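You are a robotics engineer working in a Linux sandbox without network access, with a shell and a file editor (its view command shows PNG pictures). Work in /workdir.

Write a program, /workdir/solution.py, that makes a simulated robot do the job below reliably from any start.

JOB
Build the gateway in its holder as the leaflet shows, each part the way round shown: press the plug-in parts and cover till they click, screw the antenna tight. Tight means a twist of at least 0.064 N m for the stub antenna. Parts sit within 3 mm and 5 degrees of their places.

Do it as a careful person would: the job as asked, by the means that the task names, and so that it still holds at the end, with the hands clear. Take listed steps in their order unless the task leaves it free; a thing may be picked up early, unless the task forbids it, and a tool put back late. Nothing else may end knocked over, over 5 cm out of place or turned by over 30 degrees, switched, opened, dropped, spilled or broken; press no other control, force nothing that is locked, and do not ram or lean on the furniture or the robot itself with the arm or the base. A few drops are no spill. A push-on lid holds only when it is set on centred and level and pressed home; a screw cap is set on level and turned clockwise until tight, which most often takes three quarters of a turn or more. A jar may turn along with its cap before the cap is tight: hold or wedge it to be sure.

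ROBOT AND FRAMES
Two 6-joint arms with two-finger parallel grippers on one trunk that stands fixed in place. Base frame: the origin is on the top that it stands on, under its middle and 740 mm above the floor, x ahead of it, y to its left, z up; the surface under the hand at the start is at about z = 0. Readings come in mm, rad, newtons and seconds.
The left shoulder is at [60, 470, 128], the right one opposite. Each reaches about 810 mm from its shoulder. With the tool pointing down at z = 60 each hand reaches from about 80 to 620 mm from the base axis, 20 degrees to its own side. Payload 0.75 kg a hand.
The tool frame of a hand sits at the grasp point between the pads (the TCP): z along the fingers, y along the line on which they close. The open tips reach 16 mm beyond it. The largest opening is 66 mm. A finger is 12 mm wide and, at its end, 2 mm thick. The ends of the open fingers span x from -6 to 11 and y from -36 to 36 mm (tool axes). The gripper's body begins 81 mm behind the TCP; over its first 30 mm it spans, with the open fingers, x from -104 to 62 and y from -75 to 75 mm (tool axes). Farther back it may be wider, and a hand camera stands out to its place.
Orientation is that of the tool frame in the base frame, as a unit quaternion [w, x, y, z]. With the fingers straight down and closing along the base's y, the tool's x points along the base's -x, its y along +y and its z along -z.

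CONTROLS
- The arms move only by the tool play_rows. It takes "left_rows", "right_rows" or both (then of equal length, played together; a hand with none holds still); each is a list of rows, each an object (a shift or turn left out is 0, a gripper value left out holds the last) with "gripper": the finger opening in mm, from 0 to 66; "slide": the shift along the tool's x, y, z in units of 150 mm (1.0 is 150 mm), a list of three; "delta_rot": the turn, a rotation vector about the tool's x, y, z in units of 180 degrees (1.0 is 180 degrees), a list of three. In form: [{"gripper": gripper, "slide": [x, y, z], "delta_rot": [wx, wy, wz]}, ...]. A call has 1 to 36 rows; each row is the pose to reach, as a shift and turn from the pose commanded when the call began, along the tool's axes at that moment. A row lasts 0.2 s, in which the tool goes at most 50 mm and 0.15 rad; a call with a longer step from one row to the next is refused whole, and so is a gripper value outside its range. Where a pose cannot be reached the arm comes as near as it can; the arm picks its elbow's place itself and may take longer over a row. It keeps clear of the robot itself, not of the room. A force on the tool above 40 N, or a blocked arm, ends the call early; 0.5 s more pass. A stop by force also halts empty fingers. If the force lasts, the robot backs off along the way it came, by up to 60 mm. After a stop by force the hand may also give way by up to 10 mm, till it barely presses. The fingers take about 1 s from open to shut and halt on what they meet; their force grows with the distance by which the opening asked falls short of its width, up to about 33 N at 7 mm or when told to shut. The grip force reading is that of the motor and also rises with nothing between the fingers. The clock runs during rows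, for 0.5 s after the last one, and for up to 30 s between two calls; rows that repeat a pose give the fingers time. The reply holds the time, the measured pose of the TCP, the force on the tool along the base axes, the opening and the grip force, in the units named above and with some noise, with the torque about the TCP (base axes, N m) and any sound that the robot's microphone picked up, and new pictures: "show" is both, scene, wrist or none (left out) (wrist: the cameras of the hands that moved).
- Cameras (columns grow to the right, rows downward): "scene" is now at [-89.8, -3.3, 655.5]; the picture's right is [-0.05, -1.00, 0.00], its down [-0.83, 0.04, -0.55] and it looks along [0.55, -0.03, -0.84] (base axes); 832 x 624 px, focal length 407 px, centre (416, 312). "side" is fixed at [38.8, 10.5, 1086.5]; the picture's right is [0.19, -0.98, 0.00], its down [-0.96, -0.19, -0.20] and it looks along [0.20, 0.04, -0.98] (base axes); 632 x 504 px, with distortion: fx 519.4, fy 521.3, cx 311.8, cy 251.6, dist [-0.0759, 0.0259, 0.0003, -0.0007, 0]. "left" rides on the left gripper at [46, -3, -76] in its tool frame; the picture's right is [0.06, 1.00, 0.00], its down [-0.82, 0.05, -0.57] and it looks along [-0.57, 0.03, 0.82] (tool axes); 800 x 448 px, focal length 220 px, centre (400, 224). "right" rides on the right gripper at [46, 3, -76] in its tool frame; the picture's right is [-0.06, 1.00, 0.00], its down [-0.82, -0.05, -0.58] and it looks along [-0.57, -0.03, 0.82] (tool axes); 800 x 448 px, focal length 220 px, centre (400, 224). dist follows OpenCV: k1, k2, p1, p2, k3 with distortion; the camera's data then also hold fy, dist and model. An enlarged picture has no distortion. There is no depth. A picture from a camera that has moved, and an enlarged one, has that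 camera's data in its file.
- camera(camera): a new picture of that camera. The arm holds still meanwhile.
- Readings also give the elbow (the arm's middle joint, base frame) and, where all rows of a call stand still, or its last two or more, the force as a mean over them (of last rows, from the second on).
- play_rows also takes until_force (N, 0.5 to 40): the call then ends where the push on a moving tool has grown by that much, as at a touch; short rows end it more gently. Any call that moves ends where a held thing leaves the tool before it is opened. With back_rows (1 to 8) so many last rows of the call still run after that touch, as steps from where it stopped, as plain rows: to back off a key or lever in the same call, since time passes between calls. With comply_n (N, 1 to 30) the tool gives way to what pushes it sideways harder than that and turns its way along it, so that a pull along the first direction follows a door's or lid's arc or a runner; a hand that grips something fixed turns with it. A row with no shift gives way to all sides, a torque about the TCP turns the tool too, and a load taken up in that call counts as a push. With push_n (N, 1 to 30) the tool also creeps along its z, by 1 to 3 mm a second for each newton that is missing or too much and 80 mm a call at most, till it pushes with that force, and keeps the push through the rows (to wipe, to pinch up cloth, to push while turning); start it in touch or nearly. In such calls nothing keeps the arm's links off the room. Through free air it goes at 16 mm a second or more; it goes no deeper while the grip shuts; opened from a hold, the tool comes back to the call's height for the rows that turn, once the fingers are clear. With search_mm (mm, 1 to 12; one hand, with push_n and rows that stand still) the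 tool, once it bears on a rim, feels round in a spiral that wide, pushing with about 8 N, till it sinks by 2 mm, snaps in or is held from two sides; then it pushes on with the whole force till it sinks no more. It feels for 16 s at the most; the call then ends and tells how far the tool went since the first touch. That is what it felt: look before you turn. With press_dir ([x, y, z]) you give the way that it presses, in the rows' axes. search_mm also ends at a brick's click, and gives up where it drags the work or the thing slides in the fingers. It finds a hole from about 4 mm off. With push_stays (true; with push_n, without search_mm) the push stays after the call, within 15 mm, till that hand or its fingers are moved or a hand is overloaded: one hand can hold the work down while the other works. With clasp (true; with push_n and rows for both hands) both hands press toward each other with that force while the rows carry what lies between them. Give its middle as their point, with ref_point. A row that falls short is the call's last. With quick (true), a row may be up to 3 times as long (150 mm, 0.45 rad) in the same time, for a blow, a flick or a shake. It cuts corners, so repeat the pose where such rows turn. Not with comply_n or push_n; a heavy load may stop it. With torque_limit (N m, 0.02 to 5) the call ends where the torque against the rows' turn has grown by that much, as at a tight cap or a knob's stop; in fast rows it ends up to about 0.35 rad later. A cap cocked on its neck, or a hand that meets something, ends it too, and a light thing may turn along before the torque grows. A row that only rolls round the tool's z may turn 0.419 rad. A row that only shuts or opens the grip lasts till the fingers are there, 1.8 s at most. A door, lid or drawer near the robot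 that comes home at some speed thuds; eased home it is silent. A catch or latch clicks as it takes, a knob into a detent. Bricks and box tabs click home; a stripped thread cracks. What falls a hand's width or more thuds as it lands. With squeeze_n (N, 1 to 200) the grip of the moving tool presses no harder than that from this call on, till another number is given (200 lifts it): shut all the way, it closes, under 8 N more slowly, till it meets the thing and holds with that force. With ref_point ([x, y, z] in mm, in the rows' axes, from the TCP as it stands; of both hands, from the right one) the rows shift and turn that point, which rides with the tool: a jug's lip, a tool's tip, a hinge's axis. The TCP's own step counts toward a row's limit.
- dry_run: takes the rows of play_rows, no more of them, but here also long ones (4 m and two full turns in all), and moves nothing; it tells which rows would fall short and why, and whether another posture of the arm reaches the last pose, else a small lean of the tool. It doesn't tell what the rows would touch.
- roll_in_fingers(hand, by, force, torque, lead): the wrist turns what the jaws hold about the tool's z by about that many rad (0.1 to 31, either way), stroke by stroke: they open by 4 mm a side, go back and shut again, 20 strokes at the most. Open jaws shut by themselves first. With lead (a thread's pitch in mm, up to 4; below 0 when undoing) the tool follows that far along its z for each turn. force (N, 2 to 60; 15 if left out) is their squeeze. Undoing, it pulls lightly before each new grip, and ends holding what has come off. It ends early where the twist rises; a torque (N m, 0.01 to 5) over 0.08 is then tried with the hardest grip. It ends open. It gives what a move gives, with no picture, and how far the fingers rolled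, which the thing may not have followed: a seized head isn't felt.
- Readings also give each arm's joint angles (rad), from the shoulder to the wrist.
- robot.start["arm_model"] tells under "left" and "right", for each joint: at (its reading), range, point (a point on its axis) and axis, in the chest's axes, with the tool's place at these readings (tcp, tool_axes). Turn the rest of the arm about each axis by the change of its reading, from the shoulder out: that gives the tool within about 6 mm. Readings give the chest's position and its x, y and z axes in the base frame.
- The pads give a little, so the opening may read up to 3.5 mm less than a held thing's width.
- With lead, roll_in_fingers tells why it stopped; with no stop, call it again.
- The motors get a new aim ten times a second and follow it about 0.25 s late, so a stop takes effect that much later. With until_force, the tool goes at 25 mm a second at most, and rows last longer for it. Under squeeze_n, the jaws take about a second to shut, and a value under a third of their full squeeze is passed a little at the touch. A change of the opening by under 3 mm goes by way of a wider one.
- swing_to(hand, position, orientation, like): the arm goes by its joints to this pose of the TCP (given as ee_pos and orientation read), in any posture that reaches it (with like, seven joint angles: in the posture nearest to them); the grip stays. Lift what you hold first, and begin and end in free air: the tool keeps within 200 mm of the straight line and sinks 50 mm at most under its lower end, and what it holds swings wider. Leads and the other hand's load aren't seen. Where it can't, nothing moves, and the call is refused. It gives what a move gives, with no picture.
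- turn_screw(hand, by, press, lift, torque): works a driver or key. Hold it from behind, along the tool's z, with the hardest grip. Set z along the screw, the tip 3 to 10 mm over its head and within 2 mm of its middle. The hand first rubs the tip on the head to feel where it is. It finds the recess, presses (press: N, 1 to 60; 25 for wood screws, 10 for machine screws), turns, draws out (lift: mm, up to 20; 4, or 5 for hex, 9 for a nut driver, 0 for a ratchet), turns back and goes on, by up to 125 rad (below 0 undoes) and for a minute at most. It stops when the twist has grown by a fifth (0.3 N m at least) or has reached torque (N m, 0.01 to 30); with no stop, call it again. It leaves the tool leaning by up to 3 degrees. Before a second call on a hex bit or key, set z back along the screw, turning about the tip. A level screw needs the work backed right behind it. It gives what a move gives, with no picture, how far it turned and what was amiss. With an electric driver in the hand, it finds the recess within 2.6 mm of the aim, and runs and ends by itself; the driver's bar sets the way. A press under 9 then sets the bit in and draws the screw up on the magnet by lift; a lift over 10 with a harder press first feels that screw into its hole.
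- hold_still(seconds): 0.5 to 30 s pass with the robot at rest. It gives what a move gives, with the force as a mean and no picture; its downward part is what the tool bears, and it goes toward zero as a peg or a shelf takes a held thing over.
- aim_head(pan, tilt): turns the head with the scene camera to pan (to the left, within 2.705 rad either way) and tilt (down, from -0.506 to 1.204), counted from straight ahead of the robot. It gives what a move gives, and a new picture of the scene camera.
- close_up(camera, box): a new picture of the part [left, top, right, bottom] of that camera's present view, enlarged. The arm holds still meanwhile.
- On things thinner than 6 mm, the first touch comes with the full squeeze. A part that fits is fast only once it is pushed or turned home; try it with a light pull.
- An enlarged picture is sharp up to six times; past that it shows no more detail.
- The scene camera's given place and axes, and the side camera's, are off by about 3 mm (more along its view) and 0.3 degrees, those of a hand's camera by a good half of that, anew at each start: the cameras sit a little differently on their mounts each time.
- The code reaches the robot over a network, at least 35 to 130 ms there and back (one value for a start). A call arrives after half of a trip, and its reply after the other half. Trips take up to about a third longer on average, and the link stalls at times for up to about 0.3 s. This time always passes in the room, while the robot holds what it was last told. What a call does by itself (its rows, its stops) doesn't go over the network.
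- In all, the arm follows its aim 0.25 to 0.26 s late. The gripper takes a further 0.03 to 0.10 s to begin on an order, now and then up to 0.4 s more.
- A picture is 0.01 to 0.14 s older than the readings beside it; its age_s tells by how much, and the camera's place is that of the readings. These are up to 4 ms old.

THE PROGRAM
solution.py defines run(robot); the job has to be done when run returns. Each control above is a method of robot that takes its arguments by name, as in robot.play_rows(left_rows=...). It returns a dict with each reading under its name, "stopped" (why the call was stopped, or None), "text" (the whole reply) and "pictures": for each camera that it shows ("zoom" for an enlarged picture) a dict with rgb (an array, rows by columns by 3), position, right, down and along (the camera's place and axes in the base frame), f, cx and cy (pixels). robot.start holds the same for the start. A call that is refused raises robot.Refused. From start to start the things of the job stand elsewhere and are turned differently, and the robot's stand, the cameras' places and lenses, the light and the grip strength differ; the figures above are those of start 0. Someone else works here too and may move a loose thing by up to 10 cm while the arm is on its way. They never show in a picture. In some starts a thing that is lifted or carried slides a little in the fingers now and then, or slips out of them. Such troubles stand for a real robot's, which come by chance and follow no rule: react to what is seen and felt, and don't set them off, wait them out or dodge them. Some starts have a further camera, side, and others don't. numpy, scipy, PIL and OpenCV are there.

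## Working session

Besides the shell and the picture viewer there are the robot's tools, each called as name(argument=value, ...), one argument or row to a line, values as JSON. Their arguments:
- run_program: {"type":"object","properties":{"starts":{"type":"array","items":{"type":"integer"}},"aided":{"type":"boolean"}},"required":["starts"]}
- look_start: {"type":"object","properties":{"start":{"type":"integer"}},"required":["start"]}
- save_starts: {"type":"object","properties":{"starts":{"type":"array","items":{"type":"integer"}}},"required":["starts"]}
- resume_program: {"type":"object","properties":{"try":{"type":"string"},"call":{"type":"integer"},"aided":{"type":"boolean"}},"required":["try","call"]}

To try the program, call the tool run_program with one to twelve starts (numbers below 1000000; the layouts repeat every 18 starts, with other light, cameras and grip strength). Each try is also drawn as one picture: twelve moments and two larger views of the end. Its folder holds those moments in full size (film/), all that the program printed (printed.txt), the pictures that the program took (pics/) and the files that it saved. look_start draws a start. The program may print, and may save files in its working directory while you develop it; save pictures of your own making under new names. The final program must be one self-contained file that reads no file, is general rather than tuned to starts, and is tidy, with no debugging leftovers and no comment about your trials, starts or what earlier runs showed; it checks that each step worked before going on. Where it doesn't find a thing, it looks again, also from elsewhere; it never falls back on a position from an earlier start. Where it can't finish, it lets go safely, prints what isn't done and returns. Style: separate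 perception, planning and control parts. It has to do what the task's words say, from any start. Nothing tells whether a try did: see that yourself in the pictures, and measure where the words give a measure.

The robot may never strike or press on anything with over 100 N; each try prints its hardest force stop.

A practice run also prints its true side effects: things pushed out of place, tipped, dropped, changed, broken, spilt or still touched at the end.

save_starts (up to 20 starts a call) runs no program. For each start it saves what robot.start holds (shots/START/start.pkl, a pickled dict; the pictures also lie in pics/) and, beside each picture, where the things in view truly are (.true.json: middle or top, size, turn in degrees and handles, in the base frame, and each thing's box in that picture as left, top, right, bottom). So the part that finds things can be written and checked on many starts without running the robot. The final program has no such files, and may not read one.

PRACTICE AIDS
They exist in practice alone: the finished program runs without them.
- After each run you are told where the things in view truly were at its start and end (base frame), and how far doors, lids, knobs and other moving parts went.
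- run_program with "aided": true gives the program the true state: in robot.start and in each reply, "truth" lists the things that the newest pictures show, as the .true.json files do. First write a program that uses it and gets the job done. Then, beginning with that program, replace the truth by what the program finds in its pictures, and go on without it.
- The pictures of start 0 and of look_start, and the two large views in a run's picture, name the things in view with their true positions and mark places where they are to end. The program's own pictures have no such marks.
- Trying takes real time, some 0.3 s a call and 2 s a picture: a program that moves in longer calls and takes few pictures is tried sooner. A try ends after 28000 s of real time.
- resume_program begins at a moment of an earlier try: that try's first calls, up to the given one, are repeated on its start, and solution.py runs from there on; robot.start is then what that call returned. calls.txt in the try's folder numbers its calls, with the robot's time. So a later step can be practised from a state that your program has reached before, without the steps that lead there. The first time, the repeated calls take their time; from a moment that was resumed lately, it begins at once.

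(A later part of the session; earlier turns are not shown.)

```bash
cd /workdir; cat src/d_fit.py src/e_find.py
```

```text
# ======================================================================================
# Perception: pictures, and fitting models to them
# ======================================================================================


def tones(colours):
    """Two hue coordinates and a lightly weighted brightness, which change little with the light."""
    logs = np.log(np.asarray(colours, np.float32) + 14)
    red, green, blue = logs[..., 0], logs[..., 1], logs[..., 2]
    return np.stack([red - green, (red + green) / 2 - blue, (red + green + blue) / 6], axis=-1)


def having_hue(pixels, colour, tolerance):
    close = np.linalg.norm((tones(pixels) - tones(colour))[:, :2], axis=1) < tolerance
    return pixels[close & (pixels.max(1) > 70)]


def white_balance(picture):
    """Gains for red, green and blue that give the table in a picture its usual colour."""
    pixels = np.asarray(picture["rgb"], np.float32)[::4, ::4].reshape(-1, 3)
    table = np.array(TABLE, float)
    for tolerance in (0.28, 0.18, 0.12):
        alike = having_hue(pixels, table, tolerance)
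        if len(alike) > 200:
            table = np.median(alike, axis=0)
    return TABLE / table


class View:
    """A picture, evened out in colour and exposure, and its camera's pose (x right, y down, z ahead)."""

    def __init__(self, picture, balance=1.0, camera_pose=None):
        rgb = np.asarray(picture["rgb"], np.float32) * np.asarray(balance, np.float32)
        pixels = rgb[::6, ::6].reshape(-1, 3)
        levels = np.concatenate([having_hue(pixels, colour, 0.16).mean(1) / np.mean(colour) for colour in (TABLE, MAT)])
        exposure = np.median(levels) if len(levels) > 0.15 * len(pixels) else pixels.mean() / 105
        self.smooth = cv2.GaussianBlur(rgb / np.float32(np.clip(exposure, 0.6, 1.6)), (0, 0), 0.9)
        self.focal, self.middle = float(picture["f"]), np.array([picture["cx"], picture["cy"]], float)
        self.size = np.array(rgb.shape[1::-1])
        axes = np.array([picture["right"], picture["down"], picture["along"]], float).T
        told = pose(Rotation.from_matrix(axes).as_matrix(), picture["position"])
        self.pose = told if camera_pose is None else camera_pose

    def pixels(self, local):
        return local[..., :2] / np.maximum(local[..., 2:], 1.0) * self.focal + self.middle

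    def project(self, points):
        return self.pixels(apply(inverse(self.pose), points))

    def rays(self, pixels):
        """Directions in the camera's frame, one unit deep."""
        flat = (np.asarray(pixels, float) - self.middle) / self.focal
        return np.concatenate([flat, np.ones_like(flat[..., :1])], axis=-1)

    def on_level(self, pixels, z):
        """Where the rays through these pixels meet a level plane."""
        rays = self.rays(pixels) @ self.pose[:3, :3].T
        return self.pose[:3, 3] + rays * (z - self.pose[2, 3]) / np.minimum(rays[..., 2:], -1e-3)

    def shows(self, pixels, margin=0):
        return np.all((pixels > margin) & (pixels < self.size - margin), axis=-1)

    def sample(self, pixels):
        grid = (pixels - 0.5).astype(np.float32)
        return cv2.remap(self.smooth, grid[..., 0], grid[..., 1], cv2.INTER_LINEAR, borderMode=cv2.BORDER_REPLICATE)


class Hits:
    """What the rays through some pixels meet first among things, given as (model, pose) pairs."""

    def __init__(self, view, things, pixels, up=UP):
        count = len(pixels)
        self.depth = np.full(count, np.inf)
        self.thing, self.solid = np.full(count, -1), np.full(count, -1)
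        self.colour, self.normal = np.full((count, 3), np.nan), np.zeros((count, 3))
        rays = view.rays(pixels)
        for number, (model, place) in enumerate(things):
            local = inverse(view.pose) @ place
            eye = inverse(local)[:3, 3]
            directions = rays @ local[:3, :3]
            for index, solid in enumerate(model.solids):
                corners = apply(local, solid.corners)
                if corners[:, 2].max() < 1:
                    continue
                chosen = np.arange(count)
                if corners[:, 2].min() > 1:
                    outline = view.pixels(corners)
                    low, high = outline.min(0), outline.max(0)
                    chosen = np.flatnonzero((pixels[:, 0] >= low[0]) & (pixels[:, 0] <= high[0])
                                            & (pixels[:, 1] >= low[1]) & (pixels[:, 1] <= high[1]))
                if not len(chosen):
                    continue
                slope = directions[chosen] @ solid.normals.T + 1e-12
                reach = (solid.offsets - solid.normals @ eye) / slope
                entries = np.where(slope < 0, reach, -np.inf)
                face, entry = entries.argmax(1), entries.max(1)
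                hit = (entry < np.where(slope > 0, reach, np.inf).min(1)) & (entry > 0) & (entry < self.depth[chosen])
                chosen = chosen[hit]
                self.depth[chosen], self.thing[chosen], self.solid[chosen] = entry[hit], number, index
                self.normal[chosen] = solid.normals[face[hit]] @ place[:3, :3].T
                self.colour[chosen] = np.nan if solid.colour is None else solid.colour
        self.colour *= (0.62 + 0.38 * np.clip(self.normal @ up, 0, 1))[:, None]


class Edges:
    """Points on the edges of a model that a view should show, with the colours on their two sides."""

    def __init__(self, view, model, place, others=(), spacing=7.0, up=UP):
        self.view = view
        local = inverse(view.pose) @ place
        ends = np.concatenate([solid.edges for solid in model.solids])
        owner = np.concatenate([np.full(len(solid.edges), i) for i, solid in enumerate(model.solids)])
        trust = np.array([solid.trust for solid in model.solids])[owner]
        flat = view.pixels(apply(local, ends))
        lengths = np.minimum(np.linalg.norm(flat[:, 1] - flat[:, 0], axis=1), 2000)
        counts = np.where((lengths > 1.2) & (trust > 0), np.ceil(lengths / spacing), 0).astype(int)
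        edge = np.repeat(np.arange(len(ends)), counts)
        share = (np.arange(len(edge)) - np.repeat(np.cumsum(counts) - counts, counts) + 0.5) / counts[edge]
        points = ends[edge, 0] + share[:, None] * (ends[edge, 1] - ends[edge, 0])
        seen = apply(local, points)
        keep = view.shows(view.pixels(seen), 4) & (seen[:, 2] > 20)
        edge, points, seen = edge[keep], points[keep], seen[keep]
        across = unit(flat[edge, 1] - flat[edge, 0])[:, ::-1] * (1, -1)
        pixels, n = view.pixels(seen), len(edge)
        things = [(model, place)] + list(others)
        hits = Hits(view, things, np.vstack([pixels - 0.05 * across, pixels + 0.05 * across,
                                             pixels - 1.8 * across, pixels + 1.8 * across]), up)
        depth, solid, thing = (a.reshape(4, n) for a in (hits.depth, hits.solid, hits.thing))
        colour, normal = hits.colour.reshape(4, n, 3), hits.normal.reshape(4, n, 3)
        own = (thing[:2] == 0) & (solid[:2] == owner[edge])
        visible = own.any(0) & (depth[:2].min(0) > seen[:, 2] - 0.4)
        visible &= ~((thing[2:] > 0) & (depth[2:] < seen[:, 2] - 1)).any(0)
        known = ~np.isnan(colour[..., 0])
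        plain = np.nan_to_num(colour, nan=0.0)
        sharp = (np.abs(plain[0] - plain[1]).max(1) > 8) | (known[0] != known[1])
        contrast = np.linalg.norm(plain[3] - plain[2], axis=1)
        outline = known[2] != known[3]
        inside = own.all(0)
        creases = np.array([solid.creases for solid in model.solids])[owner[edge]]
        keep = visible & sharp & (outline | (contrast > 25)) & (creases | ~inside)
        keep &= ~inside | (np.sum(normal[0] * normal[1], axis=1) < 0.85)
        self.points, self.across, self.edge = points[keep], across[keep], edge[keep]
        self.sides = colour[2:, keep]
        self.weight = (trust[edge] * np.minimum(lengths[edge] / counts[edge] / spacing, 1)
                       * np.where(inside, 0.3, 1.0))[keep]

    def search(self, place, reach):
        """Looks across each edge for the step in colour that suits it. Gives places and strengths."""
        pixels = self.view.project(apply(place, self.points))
        steps = np.arange(-reach - 3, reach + 4)
        lines = pixels[:, None] + steps[None, :, None] * self.across[:, None]
        along = 1.2 * self.across[:, None, ::-1] * (1, -1)
        profile = (self.view.sample(lines - along) + self.view.sample(lines + along)) / 2
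        slope = profile[:, 3:-1] - profile[:, 1:-3]
        steepness = np.linalg.norm(slope, axis=2)
        left, middle, right = steepness[:, :-2], steepness[:, 1:-1], steepness[:, 2:]
        before, after = tones(profile[:, :-6]), tones(profile[:, 6:])
        first, second = tones(self.sides[0])[:, None], tones(self.sides[1])[:, None]
        expected = np.where(np.isnan(second), after, second) - np.where(np.isnan(first), before, first)
        suits = np.clip(np.sum(unit(expected) * unit(after - before), axis=2), 0, 1) ** 2
        likeness = np.exp(-np.nan_to_num(np.sum((before - first) ** 2, axis=2)) / 1.2
                          - np.nan_to_num(np.sum((after - second) ** 2, axis=2)) / 1.2)
        strength = suits * likeness * middle ** 2 / (middle ** 2 + 14 ** 2)
        strength *= (middle >= left) & (middle > right) & self.view.shows(lines[:, 3:-3], 2)
        best = np.argmax(strength * np.exp(-0.5 * (steps[3:-3] / (reach + 1)) ** 2), axis=1)
        pick = np.arange(len(best)), best
        fraction = 0.5 * (left[pick] - right[pick]) / np.minimum(left[pick] - 2 * middle[pick] + right[pick], -1e-6)
        found = pixels + (steps[3:-3][best] + np.clip(fraction, -0.5, 0.5))[:, None] * self.across
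        return found, strength[pick]

    def misfit(self, place, found):
        """How far each found edge lies from the model's (pixels), and its change with the pose."""
        view = self.view
        world = apply(place, self.points)
        local = apply(inverse(view.pose), world)
        gradient = np.c_[self.across, -np.sum(self.across * local[:, :2], axis=1) / local[:, 2]]
        gradient = (gradient * view.focal / local[:, 2:]) @ view.pose[:3, :3].T
        return (np.sum((found - view.pixels(local)) * self.across, axis=1),
                np.c_[gradient, np.cross(world - place[:3, 3], gradient)])


def stiffness(millimetres, degrees, axes=np.eye(3)):
    """Weights that tie a fit to its prior pose, from the doubt along and about three axes."""
    doubt = np.r_[np.broadcast_to(millimetres, 3), np.radians(np.broadcast_to(degrees, 3))]
    frame = np.kron(np.eye(2), axes[:3, :3])
    return frame @ np.diag(doubt ** -2.0) @ frame.T


class Fit:
    """The pose at which a model's edges best match those in some views.

    score is the share of the model's visible edges that were found where they should be.
    """

    def __init__(self, model, sights, start, weights, reaches=(12, 7, 4, 3), prior=None, up=UP, spacing=7.0):
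        self.pose, self.score, self.support, self.certainty = start, 0.0, 0.0, weights
        prior = start if prior is None else prior
        for reach in reaches:
            edges = [Edges(view, model, self.pose, others, spacing, up) for view, others in sights]
            edges = [e for e in edges if len(e.points) > 3]
            if not edges:
                self.score = 0.0
                return
            weight = np.concatenate([e.weight for e in edges])
            for _ in range(2):
                matches = [e.search(self.pose, reach) for e in edges]
                strength = np.concatenate([match[1] for match in matches])
                for width in (1.0, 0.6, 0.35, 0.3):
                    parts = [e.misfit(self.pose, match[0]) for e, match in zip(edges, matches)]
                    misfit, change = (np.concatenate(part) for part in zip(*parts))
                    trust = 0.5 * weight * strength / (1 + (misfit / (width * (reach + 1))) ** 2) ** 2
                    self.certainty = change.T @ (change * trust[:, None]) + weights
                    pull = change.T @ (trust * misfit) + weights @ difference(prior, self.pose)
                    self.pose = nudged(self.pose, np.linalg.solve(self.certainty, pull))
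            self.support = float(np.sum(weight * np.minimum(strength / 0.35, 1) * np.exp(-(misfit / 1.8) ** 2)))
            self.score = self.support / float(weight.sum())

    def doubt(self):
        """Standard errors of the position (mm) and of the turn (degrees), at their worst."""
        spread = np.linalg.inv(self.certainty)
        return (math.sqrt(np.linalg.eigvalsh(spread[:3, :3])[-1]),
                math.degrees(math.sqrt(np.linalg.eigvalsh(spread[3:, 3:])[-1])))


# ======================================================================================
# Perception: finding things
# ======================================================================================

TOP_SHADES, SIDE_SHADES = (0.7, 0.9, 1.15), (0.35, 0.55, 0.85)
PALETTE = {TABLE: (0.6, 0.8, 1.0, 1.2), MAT: (0.6, 0.8, 1.0, 1.2), BLACK: (0.7, 1.2), SLATE: (0.85, 1.15),
           LIGHT: (0.7, 0.9, 1.2), BLUE: (0.9, 1.15), GREEN: (0.5, 0.75, 1.1), YELLOW: (0.45, 0.7, 1.05),
           ORANGE: (0.45, 0.7, 1.05), PURPLE: (0.6, 1.0)}


def mismatch(picture_tones, colour, shades):
    """Squared distance of each pixel's tone from the nearest shade of a colour."""
    return np.min([np.sum((picture_tones - tone) ** 2, axis=-1) for tone in tones(np.outer(shades, colour))], axis=0)


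def nearest_colour(colours):
    picture_tones = tones(colours)
    return np.argmin([mismatch(picture_tones, colour, shades) for colour, shades in PALETTE.items()], axis=0)


class ColourMap:
    """The table from above, as one mask for each colour of the palette."""

    CELL, CORNER, CELLS = 2.0, np.array([-90.0, -640.0]), (430, 620)

    def __init__(self, view, radius=math.inf):
        cells = np.moveaxis(np.indices(self.CELLS), 0, -1)
        self.points = np.dstack([self.CORNER + cells * self.CELL, np.full(self.CELLS, 10.0)])
        self.view, pixels = view, view.project(self.points)
        shown = view.shows(pixels, 1) & (np.linalg.norm(self.points - view.pose[:3, 3], axis=-1) < radius)
        labels = np.where(shown, nearest_colour(view.sample(pixels)), -1)
        self.masks = {colour: labels == number for number, colour in enumerate(PALETTE)}
        self.bare = self.masks[TABLE].copy()

    def explain(self, model, place, wholly):
        """Takes the colours of a known thing off the map; with wholly, all that its outline covers."""
        hits = Hits(self.view, [(model, place)], self.view.project(self.points[::2, ::2]).reshape(-1, 2))
        labels = np.where(hits.thing == 0, nearest_colour(np.nan_to_num(hits.colour)), -1)
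        labels = np.kron(labels.reshape(self.points[::2, ::2].shape[:2]), np.ones((2, 2), int))
        for number, colour in enumerate(PALETTE):
            own = labels >= 0 if wholly or colour in (BLACK, SLATE, LIGHT) else labels == number
            self.masks[colour] &= cv2.dilate(own.astype(np.uint8), np.ones((7, 7), np.uint8)) == 0

    def spots(self, kind, count):
        """The places whose colours best suit a kind of thing."""
        spread = max(kind.size[:2].max(), 0.7 * kind.size[2]) / self.CELL / 2.4
        score = np.ones(self.CELLS, np.float32)
        for colour, area in kind.areas.items():
            mask = self.masks[colour].astype(np.float32)
            near, around = (cv2.GaussianBlur(mask, (0, 0), s) * 2 * math.pi * (s * self.CELL) ** 2 / area
                            for s in (spread, 2.5 * spread))
            score *= near / (near + 0.5) / (1 + (around / 4) ** 2)
        spots = []
        for _ in range(count):
            cell = np.unravel_index(score.argmax(), score.shape)
            if score[cell] < 0.15 ** len(kind.areas):
                break
            middle = self.view.on_level(self.view.project(self.points[cell]), 3 + kind.middle[2])
            spots.append(np.r_[middle[:2], 3.0])
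            cv2.circle(score, (int(cell[1]), int(cell[0])), int(2.2 * spread), 0, -1)
        return spots

    def is_bare(self, spot, radius):
        return self.bare[np.linalg.norm(self.points[..., :2] - spot[:2], axis=-1) < radius].mean() > 0.97


class Patch:
    """A coarse cut-out of a view, in which a model is slid about to where its colours fit best.

    Other things hide the model where they are nearer than its centre by the margin; elsewhere they are its ground.
    """

    HALF, LIMIT = 22, 0.12

    def __init__(self, view, centre, span, leeway, others, margin=0.0):
        self.view, self.centre = view, view.project(centre)
        depth = max(apply(inverse(view.pose), centre)[2], 30.0)
        scale = view.focal / depth
        self.step = 0.56 * span * scale / self.HALF
        self.leeway = int(leeway * scale / self.step) + 1
        pixels = self.grid(self.HALF + self.leeway)
        blur = 0.25 * self.step * np.array([(-1, -1), (-1, 1), (1, -1), (1, 1)])
        self.tones = tones(np.mean([view.sample(pixels + offset) for offset in blur], axis=0))
        hits = Hits(view, others, pixels.reshape(-1, 2))
        self.usable = view.shows(pixels) & (hits.depth.reshape(pixels.shape[:2]) > depth - margin)
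        self.ground = np.minimum(*(mismatch(self.tones, colour, PALETTE[colour]) for colour in (TABLE, MAT)))
        behind = np.nan_to_num(hits.colour).reshape(self.tones.shape)
        for step in itertools.product((-1, 0, 1), repeat=2):
            colours = np.roll(behind, step, (0, 1))
            alike = np.min([np.sum((self.tones - tones(colours * shade)) ** 2, axis=-1) for shade in TOP_SHADES], axis=0)
            self.ground = np.where(colours.any(axis=-1), np.minimum(self.ground, alike), self.ground)
        self.gains = {}

    def grid(self, half):
        steps = np.arange(-half, half + 1) * self.step
        return self.centre + np.stack(np.meshgrid(steps, steps), axis=-1)

    def gain(self, colour, on_top):
        """How much better than the bare ground a colour explains each pixel, from -1 to 1."""
        if (colour, on_top) not in self.gains:
            own = mismatch(self.tones, colour, TOP_SHADES if on_top else SIDE_SHADES)
            gain = np.exp(-own / self.LIMIT) - np.exp(-self.ground / self.LIMIT * 2)
            self.gains[colour, on_top] = (gain * self.usable).astype(np.float32)
        return self.gains[colour, on_top]

    def scores(self, model, place):
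        """The summed gain of a model for every shift, and the number of cells that it covers."""
        pixels = self.grid(self.HALF)
        hits = Hits(self.view, [(model, place)], pixels.reshape(-1, 2))
        colours = list({solid.colour for solid in model.solids} - {None})
        numbers = np.array([colours.index(s.colour) if s.colour else -1 for s in model.solids] + [-1])[hits.solid]
        total = np.zeros((2 * self.leeway + 1,) * 2, np.float32)
        for (number, colour), on_top in itertools.product(enumerate(colours), (True, False)):
            mask = (numbers == number) & ((hits.normal[:, 2] > 0.6) == on_top)
            if mask.any():
                mask = mask.reshape(pixels.shape[:2]).astype(np.float32)
                total += cv2.matchTemplate(self.gain(colour, on_top), mask, cv2.TM_CCORR)
        return total, max(int(np.sum(numbers >= 0)), 1)

    def slide(self, kind, place):
        """The gain at the best level shift of a thing, and its pose there."""
        total, _ = self.scores(kind.model, place)
        row, column = np.unravel_index(total.argmax(), total.shape)
        middle = apply(place, kind.middle)
        pixel = self.view.project(middle) + (np.array([column, row]) - self.leeway) * self.step
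        return float(total[row, column]), shift(*(self.view.on_level(pixel, middle[2]) - middle)) @ place


class Sighting:
    """A fitted pose of a thing, and how well its edges and its colours agree with the view."""

    def __init__(self, view, kind, start, others, height_doubt, rough=True, may_lean=False):
        tilt_doubt = 10.0 if kind.small or may_lean else 1.5
        scale = view.focal / np.linalg.norm(apply(start, kind.middle) - view.pose[:3, 3])
        reach = int(np.clip(0.07 * kind.span * scale, 4, 18))
        fit = Fit(kind.model, [(view, others)], start, stiffness((20, 20, height_doubt), (tilt_doubt, tilt_doubt, 15)),
                  (reach, (reach + 5) // 2, 4, 3) if rough else (4, 3),
                  spacing=float(np.clip(kind.span * scale / 45, 2.5, 7)))
        patch = Patch(view, apply(fit.pose, kind.middle), kind.span, 0, others)
        total, cells = patch.scores(kind.model, fit.pose)
        self.pose, self.edges, self.fill = kind.tidied(fit.pose), fit.score, float(total.max()) / cells
        self.merit = fit.support * fit.score ** 2 * math.sqrt(max(self.fill, 0.0))
        self.sure = self.edges > 0.55 and self.fill > 0.12


def resting_poses(kind, spot):
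    """Every way in which a thing may lie at a spot, in steps of a turn fine enough to start a fit."""
    places = []
    for rest in kind.rests:
        round_from_above = kind.axis is not None and abs(rest[2, kind.axis]) > 0.9
        period = 1 if round_from_above else kind.period if rest[2, 2] > 0.9 else 360
        places += [kind.resting(rest, yaw, spot) for yaw in np.arange(0, period, 15 if kind.small else 10)]
    return places


def twins(view, kind, place):
    """The other poses in which a box shows the same outline: turned over, or mirrored in depth."""
    middle = apply(place, kind.middle)
    sight = unit(middle - view.pose[:3, 3])
    mirrored = pose((np.eye(3) - 2 * np.outer(sight, sight)) @ place[:3, :3] * (1, 1, -1), middle) @ shift(*-kind.middle)
    return [mirrored] + [start @ kind.turned(axis, 180) for start in (place, mirrored) for axis in "xyz"]


def brought_forward(view, kind, place, supports):
    """The pose on the same line of sight at which a thing is clear of the supports, and rests on them."""
    points = apply(inverse(view.pose) @ place, kind.skin)
    sunk = float(np.max(points[:, 2] - Hits(view, supports, view.pixels(points)).depth, initial=0.0))
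    middle = apply(place, kind.middle)
    return shift(*((view.pose[:3, 3] - middle) * sunk / max(apply(inverse(view.pose), middle)[2], 30.0))) @ place


def leanings(kind, place):
    """Poses in which a thing is tipped from this one to all sides."""
    middle = apply(place, kind.middle)
    return [shift(*middle) @ about("z", yaw) @ about("x", tilt) @ about("z", -yaw) @ shift(*-middle) @ place
            for yaw in range(0, 360, 45) for tilt in ((20, 40) if kind.small else (12, 26))]


def recognise(view, kind, guesses, leeway, others=(), supports=(), height_doubt=3.0):
    """The best sighting of a thing, starting from some guessed poses that may be leeway mm off.

    supports are those of the other things on which it may have come to lie.
    """
    patch = Patch(view, apply(guesses[0], kind.middle), kind.span, leeway, others, 70.0 if supports else 0.0)

    def best_from(places, may_lean=False):
        starts, sightings = [], []
        for _, place in sorted((patch.slide(kind, place) for place in places), key=lambda entry: -entry[0]):
            if len(starts) < 4 and all(apart(place, start)[1] > (10 if may_lean else 20) for start in starts):
                starts.append(place)
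        for start in starts:
            sightings.append(Sighting(view, kind, start, others, height_doubt, may_lean=may_lean))
            raised = brought_forward(view, kind, start, supports)
            if raised[2, 3] > start[2, 3] + 3:
                sightings.append(Sighting(view, kind, raised, others, height_doubt, may_lean=True))
        return max(sightings, key=rank)

    def rank(sighting):
        return sighting.merit * (1.0 if sighting.pose[2, 2] > -0.5 else 0.85)

    best = best_from(guesses)
    if best.edges < 0.7 and best.fill > 0.05 and supports:
        best = max(best, best_from(leanings(kind, best.pose), may_lean=True), key=rank)
    if kind.small and len(guesses) > 1:
        best = max([best] + [Sighting(view, kind, twin, others, height_doubt, rough=False)
                             for twin in twins(view, kind, best.pose)], key=rank)
    return best
```

```bash
cd /workdir; cat src/f_eyes.py src/g_plan.py
```

```text
# ======================================================================================
# Perception: taking pictures for a purpose
# ======================================================================================


class Eyes:
    """The scene camera and the two hand cameras."""

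    def __init__(self, robot):
        self.robot = robot
        pictures = robot.start["pictures"]
        self.balance = {name: white_balance(picture) for name, picture in pictures.items()}
        self.lenses = {name: View(picture) for name, picture in pictures.items()}
        self.mounts = {}

    def whole(self, camera, camera_pose=None):
        return View(self.robot.camera(camera=camera)["pictures"][camera], self.balance[camera], camera_pose)

    def close_up(self, camera, points, camera_pose=None, most=6.0):
        """An enlarged view that holds the given points."""
        lens = self.lenses[camera]
        pixels = lens.pixels(apply(inverse(lens.pose if camera_pose is None else camera_pose), points))
        low, high = np.clip(pixels.min(0), 0, lens.size), np.clip(pixels.max(0), 0, lens.size)
        half = lens.size / 2 * np.clip(((high - low) / lens.size).max(), 1 / most, 1)
        if half[0] > 0.45 * lens.size[0]:
            return self.whole(camera, camera_pose)
        middle = np.clip((low + high) / 2, half, lens.size - half)
        box = [int(round(side)) for side in np.r_[middle - half, middle + half]]
        return View(self.robot.close_up(camera=camera, box=box)["pictures"]["zoom"], self.balance[camera], camera_pose)

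    def find_mount(self, arm):
        """Works out where a hand's camera sits from how it sees the fingers. The arm is still where it began."""
        told = inverse(arm.reading) @ self.lenses[arm.side].pose
        fingers = finger_model(arm.gap)
        tips = around(FINGERTIP, (12, arm.gap / 2 + 10, 12))
        sights = [(View(self.robot.start["pictures"][arm.side], self.balance[arm.side], told), ()),
                  (self.close_up(arm.side, tips, told), ())]
        rough = Fit(fingers, sights[:1], np.eye(4), stiffness(3, 0.2), (12, 8, 5, 3), up=-UP)
        fit = Fit(fingers, sights, rough.pose, stiffness(3, 0.2), (5, 3), prior=np.eye(4), up=-UP)
        self.mounts[arm.side] = inverse(fit.pose) @ told

    def from_hand(self, arm, points=None, most=6.0):
        """A view of a hand's camera, and the fingers that stand in it."""
        tool = arm.tool
        camera_pose = tool @ self.mounts[arm.side]
        view = self.whole(arm.side, camera_pose) if points is None else self.close_up(arm.side, points, camera_pose, most)
        return view, [(finger_model(arm.gap), tool)]

    def lying(self, arm, thing, things):
        """The pose of a loose thing under a hand, or None if it is not there."""
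        kind, middle, leeway = thing.kind, thing.middle, 18
        view, fingers = self.from_hand(arm, around(middle, np.r_[[0.4 * kind.span + leeway] * 2, kind.size[2] / 2]))
        others = fingers + placed(things, without=thing)
        guesses = [thing.pose] + (resting_poses(kind, np.r_[middle[:2], kind.lowest(thing.pose)]) if kind.small else [])
        sighting = recognise(view, kind, guesses, leeway, others, supports_near(middle, kind, things, thing), 8.0)
        if not sighting.sure:
            return None
        fit = Fit(kind.model, [(view, others)], sighting.pose, stiffness(8, 6), (5, 3), spacing=4.0)
        return kind.tidied(fit.pose)

    def again(self, arm, kind, place, others=()):
        """The fit of a thing that a hand's camera saw a moment ago."""
        view, fingers = self.from_hand(arm, apply(place, around(kind.middle, kind.size / 2 + 7)))
        return Fit(kind.model, [(view, fingers + list(others))], place, stiffness(3, 2), (14, 8, 5, 3), spacing=4.0)

    def held(self, arm, kind, in_tool):
        """The fit of a part in the fingers, starting from its expected pose in the tool's frame."""
        expected = arm.tool @ in_tool
        view, fingers = self.from_hand(arm, apply(expected, around(kind.middle, kind.size / 2 + 7)))
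        weights = stiffness((3, 0.7, 3), (2, 6, 2), arm.tool)
        rough = Sighting(view, kind, expected, fingers, 3.0)
        fits = [Fit(kind.model, [(view, fingers)], start, weights, reaches, prior=expected, spacing=4.0)
                for start, reaches in ((expected, (16, 9, 5, 3)), (rough.pose, (5, 3)))]
        return max(fits, key=lambda fit: fit.score)

    def fixed(self, arm, kind, place, load=(), leeway=0):
        """The fit of a thing whose true pose is known, as a hand's camera shows it."""
        view, fingers = self.from_hand(arm, apply(place, around(kind.middle, kind.size / 2 + 4 + leeway)))
        others = fingers + list(load)
        starts = [place]
        if leeway:
            starts.append(Patch(view, apply(place, kind.middle), kind.span, leeway, others).slide(kind, place)[1])
        weights = stiffness(leeway + 2, 3 if leeway else 0.7)
        reaches = (20, 12, 7, 4, 3) if leeway else (7, 4, 3)
        return max((Fit(kind.model, [(view, others)], start, weights, reaches, prior=place) for start in starts),
                   key=lambda fit: fit.support)


def around(point, reach):
    """The corners of a box about a point."""
    return point + np.array(list(itertools.product((-1, 1), repeat=3))) * reach


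def placed(things, without=None):
    return [(thing.kind.model, thing.pose) for thing in things if thing.pose is not None and thing is not without]


def supports_near(spot, kind, things, without=None):
    """The known things on which a thing seen at a spot may be lying."""
    near = [thing for thing in things if thing.pose is not None and thing.kind is not LEAFLET and thing is not without
            and np.linalg.norm((thing.middle - spot)[:2]) < (thing.kind.span + kind.span) / 2 + 30]
    return placed(thing for thing in near if thing.fitted or not (thing.kind.small and kind.small))


def levelled(view, kind, place):
    """A big thing's pose, laid flat on the table and still in the same line of sight."""
    middle = view.on_level(view.project(apply(place, kind.middle)), kind.middle[2])
    return kind.resting(np.eye(4), heading(place[:3, 0]), np.r_[middle[:2], 0.0])


class Search:
    """Looks for lost things in what one camera shows."""

    def __init__(self, view, close_up, things, fixtures, radius=math.inf):
        self.view, self.close_up, self.things, self.fixtures = view, close_up, things, fixtures
        self.map = ColourMap(view, radius)
        for model, place in fixtures:
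            self.map.explain(model, place, wholly=True)
        for thing in things:
            if thing.pose is not None:
                self.map.explain(thing.kind.model, thing.pose, wholly=thing.kind is LEAFLET)

    def find(self, thing):
        kind = thing.kind
        spots = [(spot, 25 if kind.small else 55) for spot in self.map.spots(kind, 4)]
        if thing.lost_at is not None:
            below = self.view.on_level(self.view.project(np.r_[thing.lost_at[:2], min(thing.lost_at[2], 45)]), 3.0)
            if self.view.shows(self.view.project(below), 10):
                spots.insert(min(len(spots), 1), (below, 55))
        for spot, leeway in spots:
            view, sighting = self.leaflet(spot) if kind is LEAFLET else self.part(kind, spot, leeway)
            middle = apply(sighting.pose, kind.middle)
            if sighting.sure and not self.is_taken(kind, sighting.pose) and not self.is_ruled_out(thing, middle):
                flat = not kind.small and lean(sighting.pose[:3, 2]) < 4 and kind.lowest(sighting.pose) < 12
                thing.pose = levelled(view, kind, sighting.pose) if flat or kind is LEAFLET else sighting.pose
                self.map.explain(kind.model, thing.pose, wholly=kind is LEAFLET)
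                return

    def part(self, kind, spot, leeway):
        view = self.close_up(around(spot + UP * kind.middle[2], np.r_[[0.4 * kind.span + leeway] * 2, 0]))
        others = placed(self.things) + self.fixtures
        return view, recognise(view, kind, resting_poses(kind, spot), leeway, others, supports_near(spot, kind, self.things))

    def leaflet(self, spot):
        for leeway in (200, 60):
            facing = heading(spot) - 90
            guesses = [LEAFLET.resting(np.eye(4), facing + yaw, spot) for yaw in range(-45, 46, 5)]
            sighting = recognise(self.view, LEAFLET, guesses, leeway)
            spot = np.r_[apply(sighting.pose, LEAFLET.middle)[:2], 0.0]
        return self.view, sighting

    def is_taken(self, kind, place):
        """Whether a known thing of the same sort is already there."""
        return any(np.linalg.norm(thing.middle - apply(place, kind.middle)) < 9
                   for thing in self.things if thing.pose is not None and thing.kind.small and kind.small)

    @staticmethod
    def is_ruled_out(thing, middle):
        """Whether a hand's camera has twice failed to find the thing there."""
        return sum(np.linalg.norm(middle - place) < 8 for place in thing.not_at) > 1


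# ======================================================================================
# Planning: reach, clearance, grips and routes
# ======================================================================================

FAR = 30.0
LOOK_BACK = {True: 40.0, False: 60.0}
HOVER = 28.0
STEEPEST = 56.0


class Chain:
    """An arm's kinematics. The joints are waist, shoulder and elbow, and the wrist's twist, pitch and roll."""

    LOW, HIGH = np.array([-2.4, -1.0, 0.36, -1.7, 0.25, -2.93]), np.array([2.4, 1.35, 2.75, 1.7, 2.1, 2.93])

    def __init__(self, description, chest):
        points = np.vstack([np.array(description["point"], float)[[1, 3, 5]], description["tcp"]])
        self.base = chest @ shift(*points[0])
        self.upper, self.fore, self.hand = (float(length) for length in np.linalg.norm(np.diff(points, axis=0), axis=1))
        self.shoulder, self.to_base = self.base[:3, 3], inverse(self.base)

    def tool_at(self, joints):
        waist, shoulder, elbow, twist, pitch, roll = np.degrees(joints)
        return (self.base @ about("z", waist) @ about("y", shoulder) @ shift(z=self.upper) @ about("y", elbow)
                @ shift(z=self.fore) @ about("z", twist) @ about("y", pitch) @ about("z", roll) @ shift(z=self.hand))

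    def joints_for(self, tool):
        """The joints for a pose; for one beyond reach, those of the stretched arm."""
        local = self.to_base @ tool
        x, y, z = local[:3, 3] - self.hand * local[:3, 2]
        waist, out = math.atan2(y, x), math.hypot(x, y)
        cosine = (out ** 2 + z ** 2 - self.upper ** 2 - self.fore ** 2) / (2 * self.upper * self.fore)
        elbow = math.acos(max(-1.0, min(cosine, 1.0)))
        shoulder = math.atan2(out, z) - math.atan2(self.fore * math.sin(elbow), self.upper + self.fore * math.cos(elbow))
        rest = (turn((0, 0, waist)) @ turn((0, shoulder + elbow, 0))).T @ local[:3, :3]
        return np.array([waist, shoulder, elbow, math.atan2(rest[1, 2], rest[0, 2]),
                         math.acos(max(-1.0, min(rest[2, 2], 1.0))), math.atan2(rest[2, 1], -rest[2, 0])])

    def strain(self, joints):
        """A cost that grows near the limits of the joints and is infinite beyond them."""
        spare = np.minimum(joints - self.LOW, self.HIGH - joints)
        return math.inf if spare.min() < 0 else float(np.sum(np.maximum(1 - spare / 0.4, 0) ** 2) * 3)


class Bulk:
    """A model's solids and points on their edges, for measuring clearance."""

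    def __init__(self, model, spacing):
        solids = [solid for solid in model.solids if not solid.flat]
        self.normals = np.vstack([solid.normals for solid in solids])
        self.offsets = np.concatenate([solid.offsets for solid in solids])
        self.firsts = np.cumsum([0] + [len(solid.offsets) for solid in solids[:-1]])
        self.points = model.skin(spacing)
        self.low, self.high = self.points.min(0) - FAR, self.points.max(0) + FAR

    def distance(self, points):
        near = points[np.all((points > self.low) & (points < self.high), axis=1)]
        if not len(near):
            return FAR
        return min(FAR, float(np.maximum.reduceat(near @ self.normals.T - self.offsets, self.firsts, axis=1).min()))

    def clearance(self, other, other_in_self):
        return min(self.distance(apply(other_in_self, other.points)),
                   other.distance(apply(inverse(other_in_self), self.points)))


@functools.lru_cache(maxsize=None)
def bulk_of(kind):
    return Bulk(kind.bulk, 3.0 if kind.small else 20.0 if kind is LEAFLET else 6.0)


@functools.lru_cache(maxsize=None)
def finger_bulk(gap):
    return Bulk(finger_model(gap), 4.0)


GRIPPER_BULK = Bulk(gripper_model(), 14.0)


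class Room:
    """All that a hand has to keep clear of."""

    def __init__(self, stand, things, without=None, offset=np.eye(4)):
        self.obstacles = [(stand, inverse(offset))] + [(bulk_of(thing.kind), inverse(offset @ thing.pose))
                                                       for thing in things
                                                       if thing.pose is not None and thing is not without]

    def clearance(self, bulk, place, floor=0.0):
        points = apply(place, bulk.points)
        nearest = float(points[:, 2].min()) - floor
        for obstacle, to_obstacle in self.obstacles:
            nearest = min(nearest, obstacle.clearance(bulk, to_obstacle @ place))
        return min(nearest, FAR)

    def crowding(self, tool, gap, floor=0.0):
        """A cost that grows as a hand comes near things and is infinite where it would touch them."""
        fingers = self.clearance(finger_bulk(round(gap)), tool, floor)
        body = self.clearance(GRIPPER_BULK, tool, floor + 3)
        if fingers < 0.3 or body < 4:
            return math.inf
        return 4 * max(1 - fingers / 4, 0) ** 2 + 6 * max(1 - body / 22, 0) ** 2


class Grip:
    """One way to hold a part: the tool's pose in the part's frame."""

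    def __init__(self, tool, width, spare, cost):
        self.tool, self.width, self.spare, self.cost = tool, width, spare, cost
        self.axial = lean(-tool[:3, 2]) < 1


@functools.lru_cache(maxsize=None)
def grips_of(kind):
    grips, over = [], about("y", 180)
    for rank, (centre, axis, width, spare) in enumerate(kind.holds):
        yaws = range(0, 360, 30) if kind is ANTENNA else (90, 270) if axis == "x" else (0, 180)
        tilts = range(-180, 180, 10) if kind.small else range(-30, 31, 10)
        for yaw, tilt in itertools.product(yaws, (0, -40, 40, -50, 50, -90, 90) if kind is ANTENNA else tilts):
            corner = 5 * abs(math.sin(math.radians(tilt))) * (abs(tilt) <= 60)
            tip = FINGERTIP * (0, 0, 1) if kind is ANTENNA and not tilt else FINGERTIP
            tool = shift(*centre) @ shift(z=corner) @ about("z", yaw) @ over @ about("y", tilt) @ shift(*-tip)
            if bulk_of(kind).clearance(finger_bulk(round(width + 4)), tool) > 0:
                cost = rank * (0.5 if kind.holds[0][1] != axis else 4) + min(abs(tilt), 60) ** 2 / 800
                grips.append(Grip(tool, width, spare, cost + (12 if kind is ANTENNA and tilt else 0)))
    return grips


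class Move:
    """How one arm takes a part from where it lies to its seat, or else to a better place on the table."""

    def __init__(self, arm, grip, target, final, cost):
        self.arm, self.grip, self.target, self.final, self.cost = arm, grip, target, final, cost
        self.opening = self.release = grip.width + 6
        self.in_guides = False


def is_upright(tool):
    """Whether a tool points down steeply enough, with its fingers about level."""
    return tool[2, 2] < -math.cos(math.radians(STEEPEST)) and abs(tool[2, 1]) < 0.55


def look_pose(kind, grasp):
    return grasp @ shift(z=-LOOK_BACK[kind.small])


def seats_of(kind, seat):
    """The poses in which a part sits the right way round in its seat."""
    return [seat @ about("z", yaw) for yaw in range(0, 360, 30 if kind is ANTENNA else kind.period)]


def offset_from(kind, seat, place):
    """How far a part is from its seat: sideways (mm), upward (mm) and by turn (degrees)."""
    local = inverse(seat) @ place
    axis = kind.axis
    angle = (min(apart(other, place)[1] for other in seats_of(kind, seat)) if axis is None
             else math.degrees(math.acos(np.clip(local[axis, axis], -1, 1))))
    step = apply(local, kind.middle) - kind.middle
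    return float(np.linalg.norm(step[:2])), float(step[2]), angle


def is_in_guides(kind, seat, place):
    """Whether a small part stands in its socket or on its post, so that it only needs to be made fast."""
    aside, above, angle = offset_from(kind, seat, place)
    slack = 2.0 if kind is ANTENNA else 1.0
    return kind.small and aside < 1.8 * slack and angle < 4 * slack and above < kind.entry + 1


class Planner:
    """Chooses the arm, the grip and, where no single move will do, a place to set the part down between."""

    def __init__(self, arms, stand, things):
        self.arms, self.stand, self.things = arms, Bulk(stand, 15.0), things

    def room(self, without=None, offset=np.eye(4)):
        return Room(self.stand, self.things, without, offset)

    def reach(self, arm, grip, kind, place):
        """The cost of holding a part at a pose and above it, leaving aside what is in the way."""
        tool = place @ grip.tool
        if not is_upright(tool):
            return math.inf
        poses = (tool, look_pose(kind, tool), shift(z=kind.entry + HOVER) @ tool)
        return max(arm.chain.strain(arm.aim(p)) for p in poses) + lean(-tool[:3, 2]) ** 2 / 1500

    def ways(self, kind, places, room, spare):
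        """All moves that can hold a part at one of these poses, by (arm, grip)."""
        moves = {}
        for arm, grip in itertools.product(self.arms, grips_of(kind)):
            costs = [self.reach(arm, grip, kind, place) for place in places]
            for cost, place in sorted(zip(costs, places), key=lambda option: option[0])[:4]:
                if cost < math.inf:
                    tool, floor = place @ grip.tool, min(kind.lowest(place), 6.0)
                    cost += max(room.crowding(p, grip.width + spare, floor) for p in (tool, tool @ shift(z=-20)))
                if cost < math.inf and ((arm, grip) not in moves or cost < moves[arm, grip].cost):
                    moves[arm, grip] = Move(arm, grip, place, True, cost)
        return moves

    def plan(self, part, seat, bare, near=None, offset=np.eye(4)):
        """The next move for a part, or None. near is an arm that had best stay as it stands."""
        kind, room = part.kind, self.room(part)
        source_room = self.room(part, offset)
        picks = self.ways(kind, [part.pose], source_room, 6)
        for move in picks.values():
            move.cost += move.grip.cost
            if near is not None:
                move.cost += 4 if move.arm is not near else min(apart(part.pose @ move.grip.tool, near.tool)[1] / 12, 4)
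        seated = is_in_guides(kind, seat, part.pose)
        fits = self.ways(kind, [part.pose] if seated else seats_of(kind, seat), room, 4)
        moves = [Move(*key, fits[key].target, True, picks[key].cost + fits[key].cost) for key in picks
                 if key in fits and (key[1].axial or not (seated and kind is ANTENNA))]
        if picks and not seated and min((move.cost for move in moves), default=math.inf) > (40 if kind is ANTENNA else 9):
            moves += self.detours(part, picks, fits, room, bare, needed=not moves)
        if not moves:
            return None
        move = min(moves, key=lambda m: m.cost)
        move.opening = self.opening(move.grip, part.pose, source_room, move.grip.spare)
        move.release, move.in_guides = self.opening(move.grip, move.target, room, 12), seated
        return move

    @staticmethod
    def opening(grip, place, room, most):
        """How wide the fingers may open round a part without coming near other things."""
        for spare in range(most, 6, -3):
            if room.clearance(finger_bulk(min(round(grip.width + spare), 66)), place @ grip.tool, -FAR) > 3:
                return grip.width + spare
        return grip.width + 6

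    def detours(self, part, picks, fits, room, bare, needed):
        """Moves that stand a part where it can be taken to its seat, or else lay it where it can be stood up."""
        kind, found = part.kind, []
        stages = [(kind.rests[0], list(fits.values()))] if kind is not ANTENNA else []
        for rest in kind.rests[1:] if needed else ():
            for side in (rest, inverse(rest)):
                stages.append((side, [Move(arm, grip, None, False, 8) for arm in self.arms for grip in grips_of(kind)
                                      if is_upright(grip.tool) and is_upright(side @ grip.tool)
                                      and (kind is not ANTENNA or (arm, grip) in fits)]))
        for rest, onward in stages:
            legs = [sorted((m for m in picks.values() if is_upright(rest @ m.grip.tool)), key=lambda m: m.cost)[:10],
                    sorted(onward, key=lambda m: m.cost + m.grip.cost)[:16]]
            if all(legs) and not found:
                found = self.stagings(kind, rest, legs, room, bare)
        return found

    def stagings(self, kind, rest, legs, room, bare):
        """Moves to bare spots where one of the first leg's grips sets a part down and one of the second's takes it."""
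        spots = [np.array([x, y, 0.0]) for x in range(70, 500, 35) for y in range(-420, 421, 35)]
        spots = [spot for spot in spots if all(any(200 < np.linalg.norm((spot - m.arm.chain.shoulder)[:2]) < 570
                                                   for m in leg) for leg in legs)]
        spots = [spot for spot in spots if bare(spot, 0.5 * kind.span + 14)]
        options, found = [], []
        for spot, yaw in itertools.product(spots[::len(spots) // 24 + 1], range(0, 360, 30)):
            place = kind.resting(rest, yaw, spot)
            ranked = [sorted(((m.cost + extra * m.grip.cost + self.reach(m.arm, m.grip, kind, place), m) for m in leg),
                             key=lambda entry: entry[0])[:3] for extra, leg in enumerate(legs)]
            options.append((sum(leg[0][0] for leg in ranked), place, ranked))
        for _, place, ranked in sorted(options, key=lambda option: option[0])[:50]:
            best = [min(((cost + room.crowding(place @ m.grip.tool, m.grip.width + 12), m) for cost, m in leg),
                        key=lambda entry: entry[0]) for leg in ranked]
            cost = best[0][0] + best[1][0] + 4 * (1 - room.clearance(bulk_of(kind), place, -FAR) / FAR)
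            if cost < math.inf:
                found.append(Move(best[0][1].arm, best[0][1].grip, place, False, cost + 6))
        return found

    def route(self, arm, tool, gap, part=None, in_tool=None):
        """Joint waypoints from where an arm is to a pose, clear of everything, or None."""
        room, start, end = self.room(part), arm.joints, arm.aim(tool)
        bulks = [(finger_bulk(round(gap)), np.eye(4)), (GRIPPER_BULK, np.eye(4))]
        bulks += [] if part is None else [(bulk_of(part.kind), in_tool)]
        best, best_spare = None, -math.inf
        for height, radius in ((0, 700), (110, 700), (130, 470), (180, 470), (130, 370), (220, 330), (330, 300)):
            waypoints = [start, self.drawn_in(arm, start, height, radius), self.drawn_in(arm, end, height, radius), end]
            poses = [arm.chain.tool_at(joints + arm.offsets) for a, b in zip(waypoints, waypoints[1:])
                     for joints in np.linspace(a, b, int(np.abs(b - a) @ (500, 500, 400, 120, 120, 80) / 25) + 2)[1:]]
            spare = math.inf
            for place in poses:
                wanted = min(22, 2 + 0.35 * min(apart(place, arm.tool)[0], apart(place, tool)[0]))
                spare = min([spare] + [room.clearance(bulk, place @ inner, 6.0) - wanted for bulk, inner in bulks])
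                if spare < best_spare:
                    break
            if spare >= 0:
                return waypoints[1:]
            if spare > best_spare:
                best, best_spare = waypoints[1:], spare
        return best if best_spare > -14 else None

    @staticmethod
    def drawn_in(arm, joints, height, radius):
        """Joints that lift the tool to a height and bring it within a radius of the shoulder and within reach."""
        tool = arm.chain.tool_at(joints + arm.offsets)
        outward = (tool[:3, 3] - arm.chain.shoulder) * (1, 1, 0)
        distance = np.linalg.norm(outward)
        if tool[2, 3] >= height and distance <= radius:
            return joints
        for inward in np.arange(max(distance - radius, 0), distance - 150, 12):
            drawn = arm.aim(shift(*(UP * max(height - tool[2, 3], 0) - unit(outward) * inward)) @ tool)
            if arm.chain.strain(drawn) < math.inf and np.abs(drawn - joints).max() < 1.8:
                return drawn
        return joints
```

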